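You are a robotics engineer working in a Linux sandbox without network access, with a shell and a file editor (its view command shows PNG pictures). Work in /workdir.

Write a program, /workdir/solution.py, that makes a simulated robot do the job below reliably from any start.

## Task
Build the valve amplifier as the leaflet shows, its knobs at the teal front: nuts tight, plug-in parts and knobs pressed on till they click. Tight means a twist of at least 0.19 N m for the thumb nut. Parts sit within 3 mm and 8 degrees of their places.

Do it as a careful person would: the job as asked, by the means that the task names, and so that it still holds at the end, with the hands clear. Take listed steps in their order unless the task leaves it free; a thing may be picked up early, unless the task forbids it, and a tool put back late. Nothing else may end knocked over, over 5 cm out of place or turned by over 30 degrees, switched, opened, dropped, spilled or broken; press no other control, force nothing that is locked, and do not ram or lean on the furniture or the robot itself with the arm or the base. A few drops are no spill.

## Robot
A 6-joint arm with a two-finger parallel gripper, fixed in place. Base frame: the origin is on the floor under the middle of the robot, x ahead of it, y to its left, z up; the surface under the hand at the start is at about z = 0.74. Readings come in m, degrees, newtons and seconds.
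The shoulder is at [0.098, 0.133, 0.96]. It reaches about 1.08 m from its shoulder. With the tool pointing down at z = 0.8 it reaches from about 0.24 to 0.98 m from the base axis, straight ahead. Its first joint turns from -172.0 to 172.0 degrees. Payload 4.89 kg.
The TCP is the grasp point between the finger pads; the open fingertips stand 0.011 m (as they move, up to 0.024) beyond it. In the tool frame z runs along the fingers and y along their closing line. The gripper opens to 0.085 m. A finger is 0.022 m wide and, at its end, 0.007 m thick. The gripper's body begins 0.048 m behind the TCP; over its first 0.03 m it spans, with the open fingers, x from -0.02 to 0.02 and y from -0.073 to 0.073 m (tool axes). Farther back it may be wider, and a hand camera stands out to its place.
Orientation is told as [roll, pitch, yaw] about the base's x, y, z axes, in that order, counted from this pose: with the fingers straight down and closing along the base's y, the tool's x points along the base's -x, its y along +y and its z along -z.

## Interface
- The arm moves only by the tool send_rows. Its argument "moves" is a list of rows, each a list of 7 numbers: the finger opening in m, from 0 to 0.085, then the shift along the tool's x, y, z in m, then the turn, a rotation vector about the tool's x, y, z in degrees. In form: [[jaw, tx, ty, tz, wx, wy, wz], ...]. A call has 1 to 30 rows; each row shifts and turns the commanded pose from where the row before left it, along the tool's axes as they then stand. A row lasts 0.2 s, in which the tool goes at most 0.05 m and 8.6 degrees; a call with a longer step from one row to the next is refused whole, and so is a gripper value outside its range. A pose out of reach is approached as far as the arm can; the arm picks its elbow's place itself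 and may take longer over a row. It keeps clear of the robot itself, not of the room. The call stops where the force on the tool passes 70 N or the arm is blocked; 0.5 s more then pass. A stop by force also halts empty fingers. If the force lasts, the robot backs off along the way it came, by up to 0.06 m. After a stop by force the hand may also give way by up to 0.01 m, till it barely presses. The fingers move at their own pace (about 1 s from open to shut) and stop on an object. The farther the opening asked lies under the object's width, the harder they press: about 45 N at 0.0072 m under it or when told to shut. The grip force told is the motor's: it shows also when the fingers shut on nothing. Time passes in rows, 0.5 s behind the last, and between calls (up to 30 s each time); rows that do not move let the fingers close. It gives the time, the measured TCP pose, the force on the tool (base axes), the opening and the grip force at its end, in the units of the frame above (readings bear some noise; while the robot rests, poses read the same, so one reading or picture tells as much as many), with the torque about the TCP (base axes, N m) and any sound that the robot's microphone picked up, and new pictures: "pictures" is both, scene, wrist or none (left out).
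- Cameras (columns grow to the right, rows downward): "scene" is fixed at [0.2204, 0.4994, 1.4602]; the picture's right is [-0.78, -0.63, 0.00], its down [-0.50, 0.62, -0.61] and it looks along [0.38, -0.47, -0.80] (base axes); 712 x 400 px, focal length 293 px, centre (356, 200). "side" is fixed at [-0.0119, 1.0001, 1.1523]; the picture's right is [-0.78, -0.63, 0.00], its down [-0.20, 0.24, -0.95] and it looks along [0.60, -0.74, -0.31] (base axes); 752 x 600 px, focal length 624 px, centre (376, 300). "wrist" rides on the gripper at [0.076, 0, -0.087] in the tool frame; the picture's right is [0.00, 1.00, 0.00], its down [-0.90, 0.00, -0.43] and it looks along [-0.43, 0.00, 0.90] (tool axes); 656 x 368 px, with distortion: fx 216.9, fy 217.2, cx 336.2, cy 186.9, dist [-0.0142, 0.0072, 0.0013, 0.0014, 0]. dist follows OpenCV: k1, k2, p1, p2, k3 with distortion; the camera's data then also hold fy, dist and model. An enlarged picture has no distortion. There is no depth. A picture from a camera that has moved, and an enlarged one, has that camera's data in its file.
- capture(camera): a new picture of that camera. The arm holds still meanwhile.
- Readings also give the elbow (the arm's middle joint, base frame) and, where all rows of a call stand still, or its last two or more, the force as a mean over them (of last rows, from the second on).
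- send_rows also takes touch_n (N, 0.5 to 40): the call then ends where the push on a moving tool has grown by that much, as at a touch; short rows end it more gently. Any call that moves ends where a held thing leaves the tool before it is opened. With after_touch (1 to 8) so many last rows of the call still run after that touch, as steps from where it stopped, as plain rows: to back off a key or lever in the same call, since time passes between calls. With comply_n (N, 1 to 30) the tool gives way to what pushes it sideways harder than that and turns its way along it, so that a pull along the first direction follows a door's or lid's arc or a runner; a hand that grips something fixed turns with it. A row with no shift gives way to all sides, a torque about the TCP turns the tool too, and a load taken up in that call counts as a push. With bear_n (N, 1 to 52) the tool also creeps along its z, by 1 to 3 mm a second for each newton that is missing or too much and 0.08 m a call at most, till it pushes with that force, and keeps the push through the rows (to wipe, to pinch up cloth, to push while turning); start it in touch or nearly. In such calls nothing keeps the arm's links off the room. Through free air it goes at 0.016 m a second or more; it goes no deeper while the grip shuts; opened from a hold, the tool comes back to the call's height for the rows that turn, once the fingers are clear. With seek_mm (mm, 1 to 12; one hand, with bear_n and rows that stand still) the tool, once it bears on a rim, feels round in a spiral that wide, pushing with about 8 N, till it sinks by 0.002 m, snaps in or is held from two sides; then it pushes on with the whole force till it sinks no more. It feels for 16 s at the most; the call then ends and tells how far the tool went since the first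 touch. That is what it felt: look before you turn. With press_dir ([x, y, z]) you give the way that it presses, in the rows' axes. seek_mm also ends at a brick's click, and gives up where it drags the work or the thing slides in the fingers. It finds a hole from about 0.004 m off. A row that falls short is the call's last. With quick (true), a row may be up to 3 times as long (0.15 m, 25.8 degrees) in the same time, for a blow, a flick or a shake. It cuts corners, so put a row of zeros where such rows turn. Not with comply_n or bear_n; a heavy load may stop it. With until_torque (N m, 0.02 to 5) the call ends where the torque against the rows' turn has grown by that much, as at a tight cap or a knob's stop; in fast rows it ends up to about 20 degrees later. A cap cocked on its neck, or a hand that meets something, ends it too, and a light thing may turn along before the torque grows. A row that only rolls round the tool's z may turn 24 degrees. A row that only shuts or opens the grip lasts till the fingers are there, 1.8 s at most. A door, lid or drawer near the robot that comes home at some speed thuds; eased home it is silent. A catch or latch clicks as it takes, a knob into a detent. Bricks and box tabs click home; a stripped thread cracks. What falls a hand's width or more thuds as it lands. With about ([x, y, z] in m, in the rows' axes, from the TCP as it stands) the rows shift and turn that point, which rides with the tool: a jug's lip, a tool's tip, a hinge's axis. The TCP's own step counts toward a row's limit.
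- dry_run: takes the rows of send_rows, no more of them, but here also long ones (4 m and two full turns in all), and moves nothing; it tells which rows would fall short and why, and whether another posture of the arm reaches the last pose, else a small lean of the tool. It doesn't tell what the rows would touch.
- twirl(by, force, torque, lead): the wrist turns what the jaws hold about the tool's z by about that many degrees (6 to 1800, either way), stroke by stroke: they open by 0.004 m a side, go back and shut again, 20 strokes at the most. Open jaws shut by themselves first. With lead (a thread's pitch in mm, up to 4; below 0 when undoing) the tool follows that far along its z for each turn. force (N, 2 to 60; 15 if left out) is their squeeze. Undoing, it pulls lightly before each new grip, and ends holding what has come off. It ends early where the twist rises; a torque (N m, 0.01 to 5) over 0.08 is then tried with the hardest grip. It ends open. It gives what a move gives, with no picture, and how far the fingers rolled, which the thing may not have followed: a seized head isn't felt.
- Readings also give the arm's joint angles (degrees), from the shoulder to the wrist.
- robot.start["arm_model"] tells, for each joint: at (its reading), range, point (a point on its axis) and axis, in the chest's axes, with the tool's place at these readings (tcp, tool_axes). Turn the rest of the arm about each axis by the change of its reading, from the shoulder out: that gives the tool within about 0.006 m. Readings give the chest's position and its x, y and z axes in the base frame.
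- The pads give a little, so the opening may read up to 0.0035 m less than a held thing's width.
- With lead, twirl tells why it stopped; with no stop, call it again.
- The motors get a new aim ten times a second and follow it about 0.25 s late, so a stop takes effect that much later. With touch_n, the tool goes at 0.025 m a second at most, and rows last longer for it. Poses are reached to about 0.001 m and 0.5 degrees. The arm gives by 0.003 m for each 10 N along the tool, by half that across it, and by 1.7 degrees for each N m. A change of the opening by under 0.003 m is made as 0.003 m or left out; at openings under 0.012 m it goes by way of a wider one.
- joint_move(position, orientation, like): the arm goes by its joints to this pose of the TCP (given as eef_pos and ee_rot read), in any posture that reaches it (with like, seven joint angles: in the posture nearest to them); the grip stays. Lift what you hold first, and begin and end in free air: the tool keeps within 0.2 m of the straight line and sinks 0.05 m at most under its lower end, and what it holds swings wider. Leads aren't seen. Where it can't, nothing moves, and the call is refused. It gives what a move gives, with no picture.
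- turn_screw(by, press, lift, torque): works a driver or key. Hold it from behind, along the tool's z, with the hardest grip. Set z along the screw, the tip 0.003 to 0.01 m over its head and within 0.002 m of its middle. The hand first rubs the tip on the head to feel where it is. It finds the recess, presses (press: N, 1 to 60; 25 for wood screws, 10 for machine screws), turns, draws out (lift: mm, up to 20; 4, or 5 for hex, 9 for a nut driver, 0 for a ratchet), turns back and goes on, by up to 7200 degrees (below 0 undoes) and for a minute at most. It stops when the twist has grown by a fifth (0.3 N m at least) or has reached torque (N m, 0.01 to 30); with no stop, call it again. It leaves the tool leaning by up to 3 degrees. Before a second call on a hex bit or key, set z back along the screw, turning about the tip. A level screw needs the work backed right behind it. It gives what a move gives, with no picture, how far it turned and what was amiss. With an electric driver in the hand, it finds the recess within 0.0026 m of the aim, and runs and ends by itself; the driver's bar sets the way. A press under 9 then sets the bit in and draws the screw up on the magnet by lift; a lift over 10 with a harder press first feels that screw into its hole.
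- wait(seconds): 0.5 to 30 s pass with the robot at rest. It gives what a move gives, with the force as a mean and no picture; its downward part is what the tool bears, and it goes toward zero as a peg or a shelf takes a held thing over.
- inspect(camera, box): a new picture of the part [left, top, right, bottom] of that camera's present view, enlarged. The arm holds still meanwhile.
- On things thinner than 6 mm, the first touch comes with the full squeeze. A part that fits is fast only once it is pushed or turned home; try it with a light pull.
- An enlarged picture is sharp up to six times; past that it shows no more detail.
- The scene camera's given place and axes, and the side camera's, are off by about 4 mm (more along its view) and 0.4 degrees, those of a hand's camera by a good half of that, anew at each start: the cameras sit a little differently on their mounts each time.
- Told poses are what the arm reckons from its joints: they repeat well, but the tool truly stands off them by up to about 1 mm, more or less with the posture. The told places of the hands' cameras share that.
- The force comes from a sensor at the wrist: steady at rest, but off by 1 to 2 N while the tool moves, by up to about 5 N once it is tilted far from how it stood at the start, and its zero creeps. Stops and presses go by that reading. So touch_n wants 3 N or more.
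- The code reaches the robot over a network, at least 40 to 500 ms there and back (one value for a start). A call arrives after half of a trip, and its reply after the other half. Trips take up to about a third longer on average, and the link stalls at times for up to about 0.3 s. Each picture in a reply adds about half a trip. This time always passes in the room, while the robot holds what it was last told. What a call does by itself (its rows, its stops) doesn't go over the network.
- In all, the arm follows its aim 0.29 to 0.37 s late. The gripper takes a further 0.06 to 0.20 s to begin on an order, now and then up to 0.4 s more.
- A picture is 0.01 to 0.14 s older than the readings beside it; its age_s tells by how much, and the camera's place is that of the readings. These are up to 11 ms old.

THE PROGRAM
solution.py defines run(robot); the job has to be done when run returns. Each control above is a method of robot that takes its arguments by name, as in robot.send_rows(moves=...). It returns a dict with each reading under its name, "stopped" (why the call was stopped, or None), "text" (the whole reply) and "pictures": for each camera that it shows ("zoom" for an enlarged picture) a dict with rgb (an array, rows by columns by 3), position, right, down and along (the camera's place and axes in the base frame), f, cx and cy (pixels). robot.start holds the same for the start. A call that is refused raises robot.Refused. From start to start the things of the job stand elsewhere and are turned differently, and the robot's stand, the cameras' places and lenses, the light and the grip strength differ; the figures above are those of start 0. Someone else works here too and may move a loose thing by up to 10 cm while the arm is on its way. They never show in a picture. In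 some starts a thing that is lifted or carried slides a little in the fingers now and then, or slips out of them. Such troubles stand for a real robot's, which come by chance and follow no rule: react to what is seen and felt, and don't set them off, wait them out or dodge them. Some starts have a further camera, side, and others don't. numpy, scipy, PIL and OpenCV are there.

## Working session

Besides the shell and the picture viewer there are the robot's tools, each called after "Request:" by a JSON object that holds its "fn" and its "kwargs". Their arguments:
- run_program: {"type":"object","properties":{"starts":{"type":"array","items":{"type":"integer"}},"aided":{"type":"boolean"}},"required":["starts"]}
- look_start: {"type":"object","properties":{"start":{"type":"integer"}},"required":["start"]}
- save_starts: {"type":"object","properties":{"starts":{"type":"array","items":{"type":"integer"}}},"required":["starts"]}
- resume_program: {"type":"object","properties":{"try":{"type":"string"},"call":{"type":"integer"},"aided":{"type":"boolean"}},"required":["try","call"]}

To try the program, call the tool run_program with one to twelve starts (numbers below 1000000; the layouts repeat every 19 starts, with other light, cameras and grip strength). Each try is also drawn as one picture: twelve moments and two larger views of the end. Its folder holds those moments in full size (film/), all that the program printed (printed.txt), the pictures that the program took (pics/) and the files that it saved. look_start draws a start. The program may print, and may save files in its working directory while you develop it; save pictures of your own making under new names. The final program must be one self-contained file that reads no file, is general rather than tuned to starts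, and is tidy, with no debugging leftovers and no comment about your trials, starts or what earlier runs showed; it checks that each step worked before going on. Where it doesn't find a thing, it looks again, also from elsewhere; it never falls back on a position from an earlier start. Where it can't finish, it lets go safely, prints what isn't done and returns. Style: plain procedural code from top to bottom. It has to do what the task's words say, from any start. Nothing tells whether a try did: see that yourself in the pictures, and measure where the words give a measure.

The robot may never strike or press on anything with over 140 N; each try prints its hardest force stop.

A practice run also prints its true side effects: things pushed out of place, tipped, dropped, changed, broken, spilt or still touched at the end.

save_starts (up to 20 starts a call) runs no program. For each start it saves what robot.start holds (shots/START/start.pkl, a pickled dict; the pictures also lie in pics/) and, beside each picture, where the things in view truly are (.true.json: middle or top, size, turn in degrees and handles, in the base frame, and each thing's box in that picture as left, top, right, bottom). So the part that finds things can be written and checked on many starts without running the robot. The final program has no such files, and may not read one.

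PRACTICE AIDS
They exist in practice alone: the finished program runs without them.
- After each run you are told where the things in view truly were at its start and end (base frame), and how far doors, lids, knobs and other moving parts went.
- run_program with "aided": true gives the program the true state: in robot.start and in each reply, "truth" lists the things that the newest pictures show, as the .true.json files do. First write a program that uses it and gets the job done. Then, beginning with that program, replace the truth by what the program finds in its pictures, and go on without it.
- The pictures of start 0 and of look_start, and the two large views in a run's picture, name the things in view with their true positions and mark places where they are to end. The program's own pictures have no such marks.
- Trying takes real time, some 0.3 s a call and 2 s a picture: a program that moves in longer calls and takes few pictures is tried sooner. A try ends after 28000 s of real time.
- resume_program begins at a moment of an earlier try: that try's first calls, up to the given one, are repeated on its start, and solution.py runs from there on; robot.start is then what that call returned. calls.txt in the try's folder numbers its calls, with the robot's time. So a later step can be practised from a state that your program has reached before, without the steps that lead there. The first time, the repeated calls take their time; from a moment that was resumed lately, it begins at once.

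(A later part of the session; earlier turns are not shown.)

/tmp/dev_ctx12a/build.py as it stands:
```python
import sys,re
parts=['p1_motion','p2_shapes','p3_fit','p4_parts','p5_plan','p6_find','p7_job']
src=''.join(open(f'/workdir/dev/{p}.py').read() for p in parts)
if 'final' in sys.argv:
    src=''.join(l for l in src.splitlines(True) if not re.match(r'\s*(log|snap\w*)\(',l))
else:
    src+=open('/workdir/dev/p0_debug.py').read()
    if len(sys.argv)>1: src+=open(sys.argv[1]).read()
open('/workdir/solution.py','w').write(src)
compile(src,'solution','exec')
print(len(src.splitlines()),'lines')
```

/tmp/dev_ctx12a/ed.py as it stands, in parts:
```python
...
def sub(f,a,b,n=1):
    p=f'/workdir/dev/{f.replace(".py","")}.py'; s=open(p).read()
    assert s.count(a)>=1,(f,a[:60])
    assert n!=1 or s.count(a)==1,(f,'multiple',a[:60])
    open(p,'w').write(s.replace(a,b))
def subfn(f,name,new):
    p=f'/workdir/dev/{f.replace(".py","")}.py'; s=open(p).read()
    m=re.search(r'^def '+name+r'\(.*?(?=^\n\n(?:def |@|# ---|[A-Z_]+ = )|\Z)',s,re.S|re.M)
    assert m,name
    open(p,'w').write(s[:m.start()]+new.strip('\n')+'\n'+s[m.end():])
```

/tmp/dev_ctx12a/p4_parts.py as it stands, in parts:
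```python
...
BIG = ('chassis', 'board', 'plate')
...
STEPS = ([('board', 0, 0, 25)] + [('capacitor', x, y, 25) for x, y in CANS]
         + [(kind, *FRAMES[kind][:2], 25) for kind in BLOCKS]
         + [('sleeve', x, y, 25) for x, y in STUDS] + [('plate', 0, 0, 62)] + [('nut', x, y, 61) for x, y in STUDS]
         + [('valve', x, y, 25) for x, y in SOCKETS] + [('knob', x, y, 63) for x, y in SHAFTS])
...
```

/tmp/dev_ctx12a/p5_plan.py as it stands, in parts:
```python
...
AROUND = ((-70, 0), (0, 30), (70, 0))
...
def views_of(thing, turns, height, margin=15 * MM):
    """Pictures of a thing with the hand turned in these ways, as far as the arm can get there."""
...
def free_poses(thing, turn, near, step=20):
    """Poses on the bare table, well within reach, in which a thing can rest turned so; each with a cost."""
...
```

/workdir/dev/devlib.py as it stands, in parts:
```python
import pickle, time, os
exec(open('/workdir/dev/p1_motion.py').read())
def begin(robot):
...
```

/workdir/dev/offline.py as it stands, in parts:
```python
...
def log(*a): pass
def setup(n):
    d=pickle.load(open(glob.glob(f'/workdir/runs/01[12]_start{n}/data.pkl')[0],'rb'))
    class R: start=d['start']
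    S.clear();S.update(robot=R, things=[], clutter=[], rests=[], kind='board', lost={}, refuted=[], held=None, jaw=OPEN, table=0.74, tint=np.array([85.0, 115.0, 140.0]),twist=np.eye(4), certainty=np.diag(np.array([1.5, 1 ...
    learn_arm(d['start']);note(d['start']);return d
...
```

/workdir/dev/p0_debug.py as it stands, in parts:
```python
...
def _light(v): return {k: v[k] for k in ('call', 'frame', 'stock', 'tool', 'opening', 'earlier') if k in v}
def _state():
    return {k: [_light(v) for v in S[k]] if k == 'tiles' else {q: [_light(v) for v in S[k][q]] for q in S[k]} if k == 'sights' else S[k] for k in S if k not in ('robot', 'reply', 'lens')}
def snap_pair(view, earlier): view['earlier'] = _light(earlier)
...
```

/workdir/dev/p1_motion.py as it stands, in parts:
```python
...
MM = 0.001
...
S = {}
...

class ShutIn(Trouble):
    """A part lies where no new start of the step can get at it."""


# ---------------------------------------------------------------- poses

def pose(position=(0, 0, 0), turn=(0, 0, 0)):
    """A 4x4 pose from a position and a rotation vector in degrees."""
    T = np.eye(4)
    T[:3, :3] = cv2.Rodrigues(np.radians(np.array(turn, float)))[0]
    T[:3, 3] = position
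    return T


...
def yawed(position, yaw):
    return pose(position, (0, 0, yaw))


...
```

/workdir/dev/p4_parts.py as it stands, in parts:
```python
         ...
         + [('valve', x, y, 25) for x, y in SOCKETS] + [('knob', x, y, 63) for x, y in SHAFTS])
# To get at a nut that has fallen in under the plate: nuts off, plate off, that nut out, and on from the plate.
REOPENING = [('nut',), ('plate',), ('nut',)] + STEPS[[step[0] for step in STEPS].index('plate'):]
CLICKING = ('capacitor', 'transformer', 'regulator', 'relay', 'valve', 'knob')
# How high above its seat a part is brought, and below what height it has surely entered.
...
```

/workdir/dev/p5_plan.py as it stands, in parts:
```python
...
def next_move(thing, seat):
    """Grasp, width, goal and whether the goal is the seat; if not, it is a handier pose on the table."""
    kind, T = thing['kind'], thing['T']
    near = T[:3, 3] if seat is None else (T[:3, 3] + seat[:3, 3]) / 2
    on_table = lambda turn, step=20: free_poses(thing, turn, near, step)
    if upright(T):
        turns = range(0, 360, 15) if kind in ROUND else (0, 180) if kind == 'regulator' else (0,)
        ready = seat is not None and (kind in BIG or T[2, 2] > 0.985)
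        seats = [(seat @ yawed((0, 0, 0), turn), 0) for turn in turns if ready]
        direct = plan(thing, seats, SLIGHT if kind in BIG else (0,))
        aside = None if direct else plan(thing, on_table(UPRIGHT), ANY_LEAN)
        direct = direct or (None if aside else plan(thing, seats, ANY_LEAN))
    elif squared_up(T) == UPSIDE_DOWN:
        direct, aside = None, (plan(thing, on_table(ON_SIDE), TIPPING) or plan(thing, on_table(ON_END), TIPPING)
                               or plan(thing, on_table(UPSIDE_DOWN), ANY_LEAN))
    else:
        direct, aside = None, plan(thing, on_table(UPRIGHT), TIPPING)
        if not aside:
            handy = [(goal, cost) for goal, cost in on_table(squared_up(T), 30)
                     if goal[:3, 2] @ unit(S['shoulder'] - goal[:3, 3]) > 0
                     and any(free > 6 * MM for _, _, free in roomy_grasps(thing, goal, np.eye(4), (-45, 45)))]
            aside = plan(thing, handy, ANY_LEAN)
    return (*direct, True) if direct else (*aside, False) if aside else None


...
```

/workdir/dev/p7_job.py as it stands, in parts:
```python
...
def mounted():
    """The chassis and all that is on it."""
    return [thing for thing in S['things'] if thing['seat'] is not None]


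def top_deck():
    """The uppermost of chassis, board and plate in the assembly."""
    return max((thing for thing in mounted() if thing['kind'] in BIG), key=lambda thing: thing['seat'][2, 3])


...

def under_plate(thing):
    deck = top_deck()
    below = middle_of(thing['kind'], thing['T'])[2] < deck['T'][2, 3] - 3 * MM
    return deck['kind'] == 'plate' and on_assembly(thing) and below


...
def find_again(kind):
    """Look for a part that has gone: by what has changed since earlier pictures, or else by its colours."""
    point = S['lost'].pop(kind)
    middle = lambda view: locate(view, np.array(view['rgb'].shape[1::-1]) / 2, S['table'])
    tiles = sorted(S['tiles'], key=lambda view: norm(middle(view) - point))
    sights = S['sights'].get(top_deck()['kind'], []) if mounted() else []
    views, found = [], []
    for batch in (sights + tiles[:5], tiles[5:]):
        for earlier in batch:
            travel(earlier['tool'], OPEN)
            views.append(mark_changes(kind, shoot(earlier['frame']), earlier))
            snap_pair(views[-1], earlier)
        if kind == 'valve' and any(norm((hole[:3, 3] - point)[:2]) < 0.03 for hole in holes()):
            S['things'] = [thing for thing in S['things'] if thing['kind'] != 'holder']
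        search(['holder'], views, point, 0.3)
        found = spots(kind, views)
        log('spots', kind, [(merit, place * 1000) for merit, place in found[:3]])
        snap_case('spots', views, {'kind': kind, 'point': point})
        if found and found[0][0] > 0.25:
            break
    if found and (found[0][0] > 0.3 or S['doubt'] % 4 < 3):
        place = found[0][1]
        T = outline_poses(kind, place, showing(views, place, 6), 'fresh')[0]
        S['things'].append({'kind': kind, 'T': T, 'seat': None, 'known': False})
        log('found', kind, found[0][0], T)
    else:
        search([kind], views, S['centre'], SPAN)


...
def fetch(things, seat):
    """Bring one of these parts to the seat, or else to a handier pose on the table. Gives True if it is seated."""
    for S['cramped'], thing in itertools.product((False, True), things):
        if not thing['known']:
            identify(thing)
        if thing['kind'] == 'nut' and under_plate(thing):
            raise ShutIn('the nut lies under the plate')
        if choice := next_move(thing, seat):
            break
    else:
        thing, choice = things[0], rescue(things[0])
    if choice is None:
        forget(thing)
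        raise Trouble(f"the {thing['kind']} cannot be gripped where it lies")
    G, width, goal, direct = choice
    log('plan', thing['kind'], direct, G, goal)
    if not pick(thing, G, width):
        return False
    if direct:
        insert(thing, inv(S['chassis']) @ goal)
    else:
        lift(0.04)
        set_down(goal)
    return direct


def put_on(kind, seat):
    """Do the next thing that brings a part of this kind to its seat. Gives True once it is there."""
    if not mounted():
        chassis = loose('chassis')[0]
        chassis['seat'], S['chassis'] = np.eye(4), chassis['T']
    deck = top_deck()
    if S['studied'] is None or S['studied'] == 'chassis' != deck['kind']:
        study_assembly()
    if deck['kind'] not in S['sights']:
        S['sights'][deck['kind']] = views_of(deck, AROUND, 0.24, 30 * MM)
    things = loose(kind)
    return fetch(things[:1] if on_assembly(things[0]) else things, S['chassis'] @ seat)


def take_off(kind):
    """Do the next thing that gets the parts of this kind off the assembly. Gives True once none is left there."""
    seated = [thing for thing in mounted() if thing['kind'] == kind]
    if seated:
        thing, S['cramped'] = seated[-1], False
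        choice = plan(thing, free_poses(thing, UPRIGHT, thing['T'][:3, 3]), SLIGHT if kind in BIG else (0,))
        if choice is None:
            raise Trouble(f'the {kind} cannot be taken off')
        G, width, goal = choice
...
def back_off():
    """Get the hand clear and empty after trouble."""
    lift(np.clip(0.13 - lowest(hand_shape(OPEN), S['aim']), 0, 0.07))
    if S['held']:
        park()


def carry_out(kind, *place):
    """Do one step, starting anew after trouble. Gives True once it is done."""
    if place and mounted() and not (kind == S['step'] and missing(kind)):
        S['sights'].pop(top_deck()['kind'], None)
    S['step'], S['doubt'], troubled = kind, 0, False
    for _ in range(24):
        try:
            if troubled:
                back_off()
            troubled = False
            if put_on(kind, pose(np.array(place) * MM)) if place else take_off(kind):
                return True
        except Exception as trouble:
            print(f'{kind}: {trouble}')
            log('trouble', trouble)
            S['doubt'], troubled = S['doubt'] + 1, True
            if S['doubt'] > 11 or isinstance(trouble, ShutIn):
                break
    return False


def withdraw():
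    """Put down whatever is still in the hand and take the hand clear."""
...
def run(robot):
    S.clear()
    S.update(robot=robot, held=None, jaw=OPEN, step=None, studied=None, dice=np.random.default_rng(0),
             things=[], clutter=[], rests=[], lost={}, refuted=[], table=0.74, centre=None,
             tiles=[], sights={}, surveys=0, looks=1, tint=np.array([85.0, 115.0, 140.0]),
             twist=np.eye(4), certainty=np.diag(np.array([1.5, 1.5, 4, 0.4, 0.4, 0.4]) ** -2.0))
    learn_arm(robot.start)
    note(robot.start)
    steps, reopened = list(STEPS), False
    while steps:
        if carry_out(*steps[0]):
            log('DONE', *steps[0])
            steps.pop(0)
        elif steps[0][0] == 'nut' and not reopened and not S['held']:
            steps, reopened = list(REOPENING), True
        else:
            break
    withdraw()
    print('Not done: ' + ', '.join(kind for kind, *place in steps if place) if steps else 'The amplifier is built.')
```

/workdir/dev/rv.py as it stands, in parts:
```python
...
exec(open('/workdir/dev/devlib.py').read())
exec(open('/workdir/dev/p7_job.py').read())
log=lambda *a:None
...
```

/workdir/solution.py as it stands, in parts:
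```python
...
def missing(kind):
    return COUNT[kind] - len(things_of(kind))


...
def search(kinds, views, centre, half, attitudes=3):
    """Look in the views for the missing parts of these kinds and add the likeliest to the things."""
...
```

```bash
cd /workdir/dev; cp -r /workdir/dev /tmp/dev_ctx12b; cat > /tmp/e4.py <<'EOF'
exec(open('/workdir/dev/ed.py').read())
def delfn(f,name):
    p=f'/workdir/dev/{f}.py'; s=open(p).read()
    m=re.search(r'^def '+name+r'\(.*?\n\n\n(?=def |@|# ---)',s,re.S|re.M); assert m,name
    open(p,'w').write(s[:m.start()]+s[m.end():])
sub('p1_motion.py', '''

class ShutIn(Trouble):
    """A part lies where no new start of the step can get at it."""
''', '')
sub('p4_parts.py', '''# To get at a nut that has fallen in under the plate: nuts off, plate off, that nut out, and on from the plate.
REOPENING = [('nut',), ('plate',), ('nut',)] + STEPS[[step[0] for step in STEPS].index('plate'):]
''', '')
for name in ('under_plate','unscrew','take_off'): delfn('p7_job',name)
sub('p7_job.py', '''        if thing['kind'] == 'nut' and under_plate(thing):
            raise ShutIn('the nut lies under the plate')
''', '')
sub('p7_job.py', '''    sights = S['sights'].get(top_deck()['kind'], []) if mounted() else []
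    views, found = [], []
    for batch in (sights + tiles[:5], tiles[5:]):
''', '''    views, found = [], []
    for batch in (S['sights'] + tiles[:5], tiles[5:]):
''')
sub('p7_job.py', '''    if deck['kind'] not in S['sights']:
        S['sights'][deck['kind']] = views_of(deck, AROUND, 0.24, 30 * MM)
''', '''    if not S['sights']:
        S['sights'] = views_of(deck, AROUND, 0.24, 30 * MM)
''')
subfn('p7_job.py', 'carry_out', '''
def carry_out(kind, *place):
    """Do one step of the leaflet, starting anew after trouble. Gives True once it is done."""
    if kind != S['step'] or not missing(kind):
        S['sights'] = []
    S['step'], S['doubt'], troubled = kind, 0, False
    for _ in range(24):
        try:
            if troubled:
                back_off()
            troubled = False
            if put_on(kind, pose(np.array(place) * MM)):
                return True
        except Exception as trouble:
            print(f'{kind}: {trouble}')
            log('trouble', trouble)
            S['doubt'], troubled = S['doubt'] + 1, True
            if S['doubt'] > 11:
                break
    return False
''')
sub('p7_job.py', 'sights={}', 'sights=[]')
sub('p7_job.py', '''    steps, reopened = list(STEPS), False
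    while steps:
        if carry_out(*steps[0]):
            log('DONE', *steps[0])
            steps.pop(0)
        elif steps[0][0] == 'nut' and not reopened and not S['held']:
            steps, reopened = list(REOPENING), True
        else:
            break
    withdraw()
    print('Not done: ' + ', '.join(kind for kind, *place in steps if place) if steps else 'The amplifier is built.')
''', '''    steps = list(STEPS)
    while steps and carry_out(*steps[0]):
        log('DONE', *steps[0])
        steps.pop(0)
    withdraw()
    print('Not done: ' + ', '.join(step[0] for step in steps) if steps else 'The amplifier is built.')
''')
sub('p5_plan.py', '''    near = T[:3, 3] if seat is None else (T[:3, 3] + seat[:3, 3]) / 2
    on_table = lambda turn, step=20: free_poses(thing, turn, near, step)
''', '''    on_table = lambda turn, step=20: free_poses(thing, turn, (T[:3, 3] + seat[:3, 3]) / 2, step)
''')
sub('p5_plan.py', '''        ready = seat is not None and (kind in BIG or T[2, 2] > 0.985)
        seats = [(seat @ yawed((0, 0, 0), turn), 0) for turn in turns if ready]
''', '''        seats = [(seat @ yawed((0, 0, 0), turn), 0) for turn in turns if kind in BIG or T[2, 2] > 0.985]
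''')
sub('p0_debug.py', '''[_light(v) for v in S[k]] if k == 'tiles' else {q: [_light(v) for v in S[k][q]] for q in S[k]} if k == 'sights' else S[k]''', '''[_light(v) for v in S[k]] if k in ('tiles', 'sights') else S[k]''')
EOF
python3 /tmp/e4.py; sed -i 's/sights={}/sights=[]/' offline.py; python3 names.py; python3 build.py; cd /workdir; cp solution.py /tmp/solution_dbg.py
(timeout 45 env OMP_NUM_THREADS=1 python3 dev/offline.py p 0 0 > /tmp/o0.txt 2>&1 &  timeout 45 env OMP_NUM_THREADS=1 python3 dev/offline.py s 1 > /tmp/o1.txt 2>&1; wait); cat /tmp/o0.txt /tmp/o1.txt | cut -c1-200
python3 dev/build.py final; diff <(python3 - <<'EOF'
import re
s=open('/tmp/solution_037.py').read().split('\n\n# DEBUG BEGIN')[0]
print(''.join(l for l in s.splitlines(True) if not re.match(r'\s*(log|snap\w*)\(',l)))
EOF
) solution.py | cut -c1-150
```

```text
unused top {'run'}
unused local slide_onto_edges {'row'}
unused local from_above {'total'}
S keys used once []
long [] 1889 lines
1994 lines
0 t20/4 boa(15,8,13) cap(45,8,7) cap(0,10,8)(55,7,7) reg(55,7,8)(0,20,3) rel(0,8,7)(45,8,7)(0,18,3)
2 t24/4 cap(0,9,8)(45,8,7) cap(0,10,8)(55,7,7) reg(35,8,7)(0,20,3) rel(55,7,7)(0,18,3)
1889 lines
31c31,32
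< #   doubt, cramped     how often the present step has gone wrong, and whether tight grasps are allowed
---
> #   step, doubt        the kind of part that the present step is about, and how often that step has gone wrong
> #   cramped            whether tight grasps are allowed
519c520
< NUT_TORQUE = 0.26
---
> NUT_TORQUE, PITCH = 0.26, 0.9
595a597
>     still_strained = lambda P: not solve_arm(A) and not solve_arm(P)
599c601
<         if not way or any(arm_room(P, others) < -0.01 for P in itertools.dropwhile(lambda P: not solve_arm(P), way)):
---
>         if not way or any(arm_room(P, others) < -0.01 for P in itertools.dropwhile(still_strained, way)):
721a724,729
> # Leans of the hand, in degrees.
> SLIGHT = (0, -15, 15, -23, 23, -30, 30)
> ANY_LEAN = (*SLIGHT, -37, 37, -45, 45)
> TIPPING = (-55, -45, -35, 35, 45, 55)
> 
> 
730a739,742
> def lies_flat(T):
>     return np.abs(T[2, :3]).max() > 0.9995
> 
> 
848,849d859
<     slight, tipping = (-15, 15, -23, 23, -30, 30), (-55, -45, -35, 35, 45, 55)
<     any_lean = (0, *slight, -37, 37, -45, 45)
853,857c863,866
<         seats = [(seat @ yawed((0, 0, 0), turn), 0) for turn in turns]
<         seats = seats if kind in BIG or T[2, 2] > 0.985 else []
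<         direct = plan(thing, seats, (0, *slight) if kind in BIG else (0,))
<         aside = None if direct else plan(thing, on_table(UPRIGHT), any_lean)
<         direct = direct or (None if aside else plan(thing, seats, any_lean))
---
>         seats = [(seat @ yawed((0, 0, 0), turn), 0) for turn in turns if kind in BIG or T[2, 2] > 0.985]
>         direct = plan(thing, seats, SLIGHT if kind in BIG else (0,))
>         aside = None if direct else plan(thing, on_table(UPRIGHT), ANY_LEAN)
>         direct = direct or (None if aside else plan(thing, seats, ANY_LEAN))
859,860c868,869
<         direct, aside = None, (plan(thing, on_table(ON_SIDE), tipping) or plan(thing, on_table(ON_END), tipping)
<                                or plan(thing, on_table(UPSIDE_DOWN), any_lean))
---
>         direct, aside = None, (plan(thing, on_table(ON_SIDE), TIPPING) or plan(thing, on_table(ON_END), TIPPING)
>                                or plan(thing, on_table(UPSIDE_DOWN), ANY_LEAN))
862c871
<         direct, aside = None, plan(thing, on_table(UPRIGHT), tipping)
---
>         direct, aside = None, plan(thing, on_table(UPRIGHT), TIPPING)
866,867c875,876
<                      and any(free > 6 * MM for _, _, free in roomy_grasps(thing, goal, seat, (-45, 45)))]
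<             aside = plan(thing, handy, any_lean)
---
>                      and any(free > 6 * MM for _, _, free in roomy_grasps(thing, goal, np.eye(4), (-45, 45)))]
>             aside = plan(thing, handy, ANY_LEAN)
1081c1090
<     on_table = lowest(SOLID[kind], T) < 2 * MM and np.abs(T[2, :3]).max() > 0.9995
---
>     on_table = lowest(SOLID[kind], T) < 2 * MM and lies_flat(T)
1096c1105
<     """The height of the table, or of a large part that lies under a point."""
---
>     """The height of the table, or of a large or mounted part that lies under a point."""
1098c1107
<     for shape, T in solids(things_of(*BIG)):
---
>     for shape, T in solids(things_of(*BIG) + mounted()):
1101c1110
<         if abs(x) < shape[0, 5] and abs(y) < shape[0, 6] and floor < top < point[2]:
---
>         if distance(shape[:1], np.array([(x, y, shape[0, 3:5].mean())]))[0] < 0 and floor < top < point[2]:
1183c1192
<     T, score = max(fits, key=lambda result: result[1] + 0.05 * (np.abs(result[0][2, :3]).max() > 0.999))
---
>     T, score = max(fits, key=lambda result: result[1] + 0.05 * lies_flat(result[0]) - sunk(kind, result[0]))
1197a1207,1211
> def sunk(kind, T):
>     """Whether a part in this pose would be inside one of the small parts that are mounted."""
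>     return overlaps(kind, T, solids(thing for thing in mounted() if thing['kind'] not in BIG))
> 
> 
1520,1521c1534,1535
<     seated = solids(other for other in mounted() if other['kind'] == kind)
<     if score < 0.45 or (score < 0.62 and paint < 0.4) or overlaps(kind, T, seated):
---
>     least = 0.62 if paint < 0.4 else 0.45 - 0.02 * min(S['doubt'], 5)
>     if score < least or (thing['seat'] is None and sunk(kind, T)):
1622c1636
<     S['picked'] = thing['T'], S['grip']
---
>     S['picked'], S['touched'] = (thing['T'], S['grip']), 0.0
1658c1672
<     """Put the held part on the table."""
---
>     """Put the held part on the table. If it touches equally early in two places, it juts farther out of the hand."""
1661c1675,1676
<     if lower(goal, 4) > 9 * MM:
---
>     before, S['touched'] = S['touched'], lower(goal, 4)
>     if S['touched'] > 9 * MM and abs(S['touched'] - before) > 2 * MM:
1724c1739
<         reply = note(S['robot'].twirl(by=450, force=15, torque=NUT_TORQUE, lead=0.9))
---
>         reply = note(S['robot'].twirl(by=450, force=15, torque=NUT_TORQUE, lead=PITCH))
1789,1798c1804,1805
< def advance(kind):
<     """Do the next thing that brings a part of this kind to its seat. Gives True once it is there."""
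<     if not mounted():
<         chassis = loose('chassis')[0]
<         chassis['seat'], S['chassis'] = np.eye(4), chassis['T']
<     if S['studied'] is None or S['studied'] == 'chassis' != top_deck()['kind']:
<         study_assembly()
<     S['sights'] = S['sights'] or views_of(top_deck(), AROUND, 0.24, 30 * MM)
<     things = loose(kind)
<     things = things[:1] if on_assembly(things[0]) else things
---
> def fetch(things, seat):
>     """Bring one of these parts to the seat, or else to a handier pose on the table. Gives True if it is seated."""
1802c1809
<         if choice := next_move(thing, S['chassis'] @ S['seat']):
---
>         if choice := next_move(thing, seat):
1808c1815
<         raise Trouble(f'the {kind} cannot be gripped where it lies')
---
>         raise Trouble(f"the {thing['kind']} cannot be gripped where it lies")
1819a1827,1840
> def put_on(kind, seat):
>     """Do the next thing that brings a part of this kind to its seat. Gives True once it is there."""
>     if not mounted():
>         chassis = loose('chassis')[0]
>         chassis['seat'], S['chassis'] = np.eye(4), chassis['T']
>     deck = top_deck()
>     if S['studied'] is None or S['studied'] == 'chassis' != deck['kind']:
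>         study_assembly()
>     if not S['sights']:
>         S['sights'] = views_of(deck, AROUND, 0.24, 30 * MM)
>     things = loose(kind)
>     return fetch(things[:1] if on_assembly(things[0]) else things, S['chassis'] @ seat)
> 
> 
1827c1848
< def install(kind, seat):
---
> def carry_out(kind, *place):
1829,1830c1850,1852
<     S['sights'] = S['sights'] if kind == S['step'] and missing(kind) else []
<     S['step'], S['seat'], S['doubt'], troubled = kind, seat, 0, False
---
>     if kind != S['step'] or not missing(kind):
>         S['sights'] = []
>     S['step'], S['doubt'], troubled = kind, 0, False
1836c1858
<             if advance(kind):
---
>             if put_on(kind, pose(np.array(place) * MM)):
1859c1881
<              tiles=[], surveys=0, looks=1, tint=np.array([85.0, 115.0, 140.0]),
---
>              tiles=[], sights=[], surveys=0, looks=1, tint=np.array([85.0, 115.0, 140.0]),
1864c1886
<     while steps and install(steps[0][0], pose(np.array(steps[0][1:]) * MM)):
---
>     while steps and carry_out(*steps[0]):
1868d1889
< 
```

```bash
cd /workdir; sed -n '/^def told_camera/,/^# -* the kit/p' solution.py
```

```text
def told_camera(picture):
    T = np.eye(4)
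    T[:3, :3] = Rotation.from_matrix(np.array([picture['right'], picture['down'], picture['along']]).T).as_matrix()
    T[:3, 3] = picture['position']
    return T


# ---------------------------------------------------------------- shapes
# A shape is an array of upright prisms: form, x, y, bottom, top, half width, half depth.
# A prism without height is an outline drawn on a face. A bulb is a glass tube with a dome, and hides nothing.

BOX, ROD, BULB = range(3)


def box(x, y, bottom, top, width, depth):
    return [BOX, x * MM, y * MM, bottom * MM, top * MM, width * MM / 2, depth * MM / 2]


def rod(x, y, bottom, top, diameter, form=ROD):
    return [form] + box(x, y, bottom, top, diameter, diameter)[1:]


def edges(shape, spacing, eye=None):
    """Points on the edges of a shape and their directions; a rod's sides are its contours from the eye."""
    points, ways = [], []
    for form, x, y, bottom, top, a, b in shape:
        if form != BOX:
            n = max(12, int(2 * np.pi * a / spacing))
            angle = np.arange(n) * 2 * np.pi / n
            rim, way = a * np.c_[np.cos(angle), np.sin(angle)], np.c_[-np.sin(angle), np.cos(angle)]
            if eye is None:
                posts = rim[::max(1, n // 8)]
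            else:
                spread = np.arccos(min(1, a / np.hypot(eye[0] - x, eye[1] - y)))
                angle = np.arctan2(eye[1] - y, eye[0] - x) + np.array([-spread, spread])
                posts = a * np.c_[np.cos(angle), np.sin(angle)]
        else:
            posts = np.array([[-a, -b], [a, -b], [a, b], [-a, b]])
            sides = np.roll(posts, -1, 0) - posts
            counts = np.maximum(2, (np.abs(sides).max(1) / spacing).astype(int))
            rim = np.vstack([p + np.outer((np.arange(n) + 0.5) / n, s) for p, s, n in zip(posts, sides, counts)])
            way = np.repeat(unit(sides), counts, 0)
        if form == BULB and eye is not None:
            sight = unit(eye - (x, y, top))
            across = unit(np.cross(sight, UP) + 1e-9)
            plane = np.array([across, np.cross(sight, across)])
            dome = rim @ plane + sight * a * a / norm(eye - (x, y, top))
            points.append(dome[dome[:, 2] > 0] + (x, y, top))
            ways.append((way @ plane)[dome[:, 2] > 0])
        for z in {bottom} if form == BULB else {bottom, top}:
            points.append(np.c_[rim + (x, y), np.full(len(rim), z)])
            ways.append(np.c_[way, np.zeros(len(rim))])
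        levels = np.linspace(bottom, top, int((top - bottom) / spacing) + 2)
        levels = levels if eye is None else levels[1:-1]
        points.append(np.c_[np.tile(posts + (x, y), (len(levels), 1)), np.repeat(levels, len(posts))])
        ways.append(np.tile(UP, (len(levels) * len(posts), 1)))
    return np.vstack(points), np.vstack(ways)


def distance(shape, points):
    """How far each point is outside the shape."""
    is_round, x, y, bottom, top, a, b = shape.T[:, :, None]
    u, v = np.abs(points[:, 0] - x), np.abs(points[:, 1] - y)
    u, v = np.where(is_round, np.hypot(u, v), u) - a, np.where(is_round, -1, v - b)
    w = np.maximum(bottom - points[:, 2], points[:, 2] - top)
    outside = np.sqrt(np.maximum(u, 0) ** 2 + np.maximum(v, 0) ** 2 + np.maximum(w, 0) ** 2)
    return (outside + np.minimum(np.maximum(np.maximum(u, v), w), 0)).min(0)


def hidden(shape, points, eye, margin=-0.2 * MM):
    """Which points the shape, grown by the margin, hides from the eye."""
    opaque = (shape[:, 4] - shape[:, 3] > -2 * margin) & (shape[:, 0] != BULB)
    is_round, x, y, bottom, top, a, b = shape[opaque].T[:, :, None]
    ray = eye - points + 1e-9
    u, v = points[:, 0] - x, points[:, 1] - y
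    enter, leave = 0.0, 1.0
    for low, high, k in ((-a - u, a - u, 0), (-b - v, b - v, 1), (bottom - points[:, 2], top - points[:, 2], 2)):
        one, other = (low - margin) / ray[:, k], (high + margin) / ray[:, k]
        enter, leave = np.maximum(enter, np.minimum(one, other)), np.minimum(leave, np.maximum(one, other))
    t = np.clip(-(u * ray[:, 0] + v * ray[:, 1]) / (ray[:, 0] ** 2 + ray[:, 1] ** 2), enter, leave)
    through = np.hypot(u + t * ray[:, 0], v + t * ray[:, 1]) < a + margin
    return ((enter < leave) & (through | (is_round == 0))).any(0)


def fingertip(opening):
    """How far the fingertips stand beyond the grasp point."""
    return np.sqrt(0.0575 ** 2 - (opening / 2 - 0.0055) ** 2) - 0.033


def hand_shape(opening):
    """The gripper in the tool frame, pads first."""
    tip, half = fingertip(opening) / MM, opening / MM / 2
    fingers = [box(0, side * (half + thick / 2), tip - start, tip - end, wide, thick)
               for wide, thick, start, end in ((22, 7, 38, 0), (15, 14, 38, 6), (22, 21, 38, 26), (28, 34, 58, 38))
               for side in (-1, 1)]
    body = [box(0, 0, -60, -47, 36, 2 * min(half + 46, 76)), box(0, 0, -95, -60, 40, 2 * min(half + 56, 74)),
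            rod(0, 0, -175, -100, 84), box(-43, 0, -119, -81, 25, 35)]
    camera = [box(81, 0, -115, -81, 35, 32), box(50, 0, -126, -100, 30, 14)]
    return np.array(fingers + body + camera)


# ---------------------------------------------------------------- fitting shapes to pictures

def camera_of(view):
    return view['told'] @ S['twist'] if view['on_hand'] else view['told']


def project(view, points):
    """Pixels and depths of points in the base frame."""
    local = apply(inv(camera_of(view)), points)
    depth = np.maximum(local[..., 2:], 1e-3)
    return local[..., :2] / depth * view['f'] + view['centre'], depth[..., 0]


def locate(view, pixels, height):
    """The points at this height that the pixels show."""
    camera = camera_of(view)
    flat = (np.asarray(pixels, float) - view['centre']) / view['f']
    ray = np.concatenate([flat, np.ones_like(flat[..., :1])], -1) @ camera[:3, :3].T
    return camera[:3, 3] + ray * (height - camera[2, 3]) / np.minimum(ray[..., 2:], -1e-3)


def sample(image, pixels):
    pixels = np.asarray(pixels, np.float32)
    grid = pixels if pixels.ndim == 3 else pixels[None]
    values = cv2.remap(image, grid, None, cv2.INTER_LINEAR, borderMode=cv2.BORDER_REPLICATE)
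    return values.reshape(pixels.shape[:-1] + image.shape[2:])


def in_sight(view, points, others=(), border=3):
    """Which points are inside the picture and hidden neither by the hand nor by the other things."""
    pixels, depth = project(view, points)
    seen = (depth > 0.02) & np.all((pixels > border) & (pixels < np.array(view['rgb'].shape[1::-1]) - 1 - border), 1)
    eye = camera_of(view)[:3, 3]
    for shape, T in [(hand_shape(view['opening'])[:10], view['tool']), *others]:
        seen[seen] = ~hidden(shape, apply(inv(T), points[seen]), apply(inv(T), eye), 0.6 * MM)
    return seen


def visible_edges(shape, T, view, others=(), pixels_apart=5):
    eye = apply(inv(T), camera_of(view)[:3, 3])
    points, ways = edges(shape, pixels_apart * norm(eye) / view['f'], eye)
    keep = ~hidden(shape, points, eye) & in_sight(view, apply(T, points), others)
    return points[keep], ways[keep]


def normals(view, points, ways):
    """The directions in the picture that cross edges at these points."""
    return unit(project(view, points + 1e-4 * ways)[0] - project(view, points)[0] + 1e-9)[:, ::-1] * (1, -1)


def find_edges(view, points, ways, reach):
    """For each edge point the nearest clear edge of the picture: its normal, offset and strength."""
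    pixels, normal = project(view, points)[0], normals(view, points, ways)
    along = normal[:, ::-1] * (-1, 1)
    steps = np.arange(-np.ceil(2 * reach) - 2, np.ceil(2 * reach) + 2.1, 0.5)
    line = pixels[:, None] + steps[:, None] * normal[:, None]
    profile = sum(sample(view['smooth'], line + k * along[:, None]) for k in (-2, 0, 2)) / 3
    slope = norm(profile[:, 2:] - profile[:, :-2], axis=2)
    before, here, after = slope[:, :-2], slope[:, 1:-1], slope[:, 2:]
    strength = np.where((here >= before) & (here > after), here ** 2 / (here ** 2 + (2.5 * view['grain']) ** 2), 0)
    offset = steps[2:-2] + 0.25 * (before - after) / np.minimum(before - 2 * here + after, -1e-6)
    best = (np.arange(len(points)), (strength * here ** 0.25 * np.exp(-0.5 * (steps[2:-2] / reach) ** 2)).argmax(1))
    return normal, np.where(strength[best] > 0, offset[best], 99), strength[best]


def slide_onto_edges(shape, T, views, reach, others):
    """From a grid of level shifts and turns, the pose in which a shape's edges best meet those of the pictures."""
    steps = np.linspace(-reach, reach, 2 * int(reach / (0.5 * MM)) + 1)
    shifts = np.array(list(itertools.product(steps, steps, [0])))
    middle = pose(apply(T, outline(shape)[1]))
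    turned = [middle @ yawed((0, 0, 0), yaw) @ inv(middle) @ T for yaw in np.linspace(-9, 9, 7)]
    merit = np.tile(-0.03 * norm(shifts, axis=1) / reach, (len(turned), 1))
    for view in views:
        points, ways = visible_edges(shape, T, view, others)
        points, ways = points[::len(points) // 150 + 1], ways[::len(points) // 150 + 1]
        for row, U in zip(merit, turned if len(points) else []):
            pixels, depth = project(view, apply(U, points) + shifts[:, None])
            across = normals(view, apply(U, points), ways @ U[:3, :3].T) * max(1, 0.35 * MM * view['f'] / depth.mean())
            jump = ((sample(view['smooth'], pixels + across) - sample(view['smooth'], pixels - across)) ** 2).sum(2)
            row += (jump / (jump + (8 * view['grain']) ** 2)).mean(1)
    turn, shift = np.unravel_index(merit.argmax(), merit.shape)
    return pose(shifts[shift]) @ turned[turn]


def fit(shape, T, views, slack, reach=3 * MM, others=(), pivot=None, calibrate=False):
    """Move a shape till its edges lie on those of the pictures. Gives the pose and the share of edges found.

    slack tells how far it may go along (mm) and about (degrees) the axes of the pivot, which else is level and
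    lies in its middle. With calibrate, the hand camera's place on its mount is corrected too.
    """
    pivot = inv(T) @ (pose(apply(T, outline(shape)[1])) if pivot is None else pivot)
    prior = np.diag((np.r_[slack, np.zeros(6)] + 1e-4) ** -2.0)
    if calibrate:
        prior[6:, 6:] = S['certainty']
    scale = np.tile(np.repeat([MM, np.pi / 180], 3), 2)
    moved, score = np.zeros(12), 0.0
    for shrink in (1, 1, 0.7, 0.5, 0.35, 0.25, 0.15, 0.1, 0, 0, 0):
        if shrink in (1, 0.25):
            seen = [visible_edges(shape, T, view, others) for view in views]
        lhs, rhs, found = prior.copy(), -prior @ moved, []
        for view, (points, ways) in zip(views, seen):
            if len(points) < 8:
                continue
            local_from_shape = inv(camera_of(view)) @ T
            local = apply(local_from_shape, points)
            width = max(1.0, shrink * reach * view['f'] / np.median(local[:, 2]))
            normal, offset, strength = find_edges(view, apply(T, points), ways @ T[:3, :3].T, width)
            push = np.c_[normal, -(normal * local[:, :2]).sum(1) / local[:, 2]] * view['f'] / local[:, 2:]
            own = push @ (local_from_shape @ pivot)[:3, :3]
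            jacobian = np.c_[own, np.cross(apply(inv(pivot), points), own), -push, -np.cross(local, push)] * scale
            weight = strength * np.maximum(0, 1 - (offset / (2 * width)) ** 2) ** 2 / (4 * width ** 2)
            lhs += jacobian.T @ (jacobian * weight[:, None])
            rhs += jacobian.T @ (weight * offset)
            found.append(strength * (np.abs(offset) < 1.3))
        if not found:
            return T, 0.0
        step = np.linalg.solve(lhs, rhs)
        moved += step
        T = T @ pivot @ pose(step[:3] * MM, step[3:6]) @ inv(pivot)
        if calibrate:
            S['twist'] = S['twist'] @ pose(step[6:9] * MM, step[9:])
        score = np.concatenate(found).mean()
    if calibrate:
        S['certainty'] = inv(inv(lhs)[6:, 6:])
    return T, score


def make_view(picture, on_hand):
    """A picture without distortion, with what fitting needs."""
    rgb = picture['rgb']
    if 'dist' in picture:
        lens = lambda fy: np.array([[picture['f'], 0, picture['cx']], [0, fy, picture['cy']], [0, 0, 1]])
        rgb = cv2.undistort(rgb, lens(picture['fy']), np.array(picture['dist']), None, lens(picture['f']))
    smooth = cv2.GaussianBlur(np.sqrt(rgb.astype(np.float32) + 10), (0, 0), 0.8)
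    told = told_camera(picture)
    return {'rgb': rgb, 'smooth': smooth, 'grain': np.median(norm(np.diff(smooth, axis=1), axis=2)) + 0.02,
            'f': picture['f'], 'centre': np.array([picture['cx'], picture['cy']]), 'told': told, 'on_hand': on_hand,
            'tool': told @ inv(S['mount']) if on_hand else S['tool'], 'opening': S['reply']['width']}


# ---------------------------------------------------------------- the kit (mm; the front is towards -y)
```

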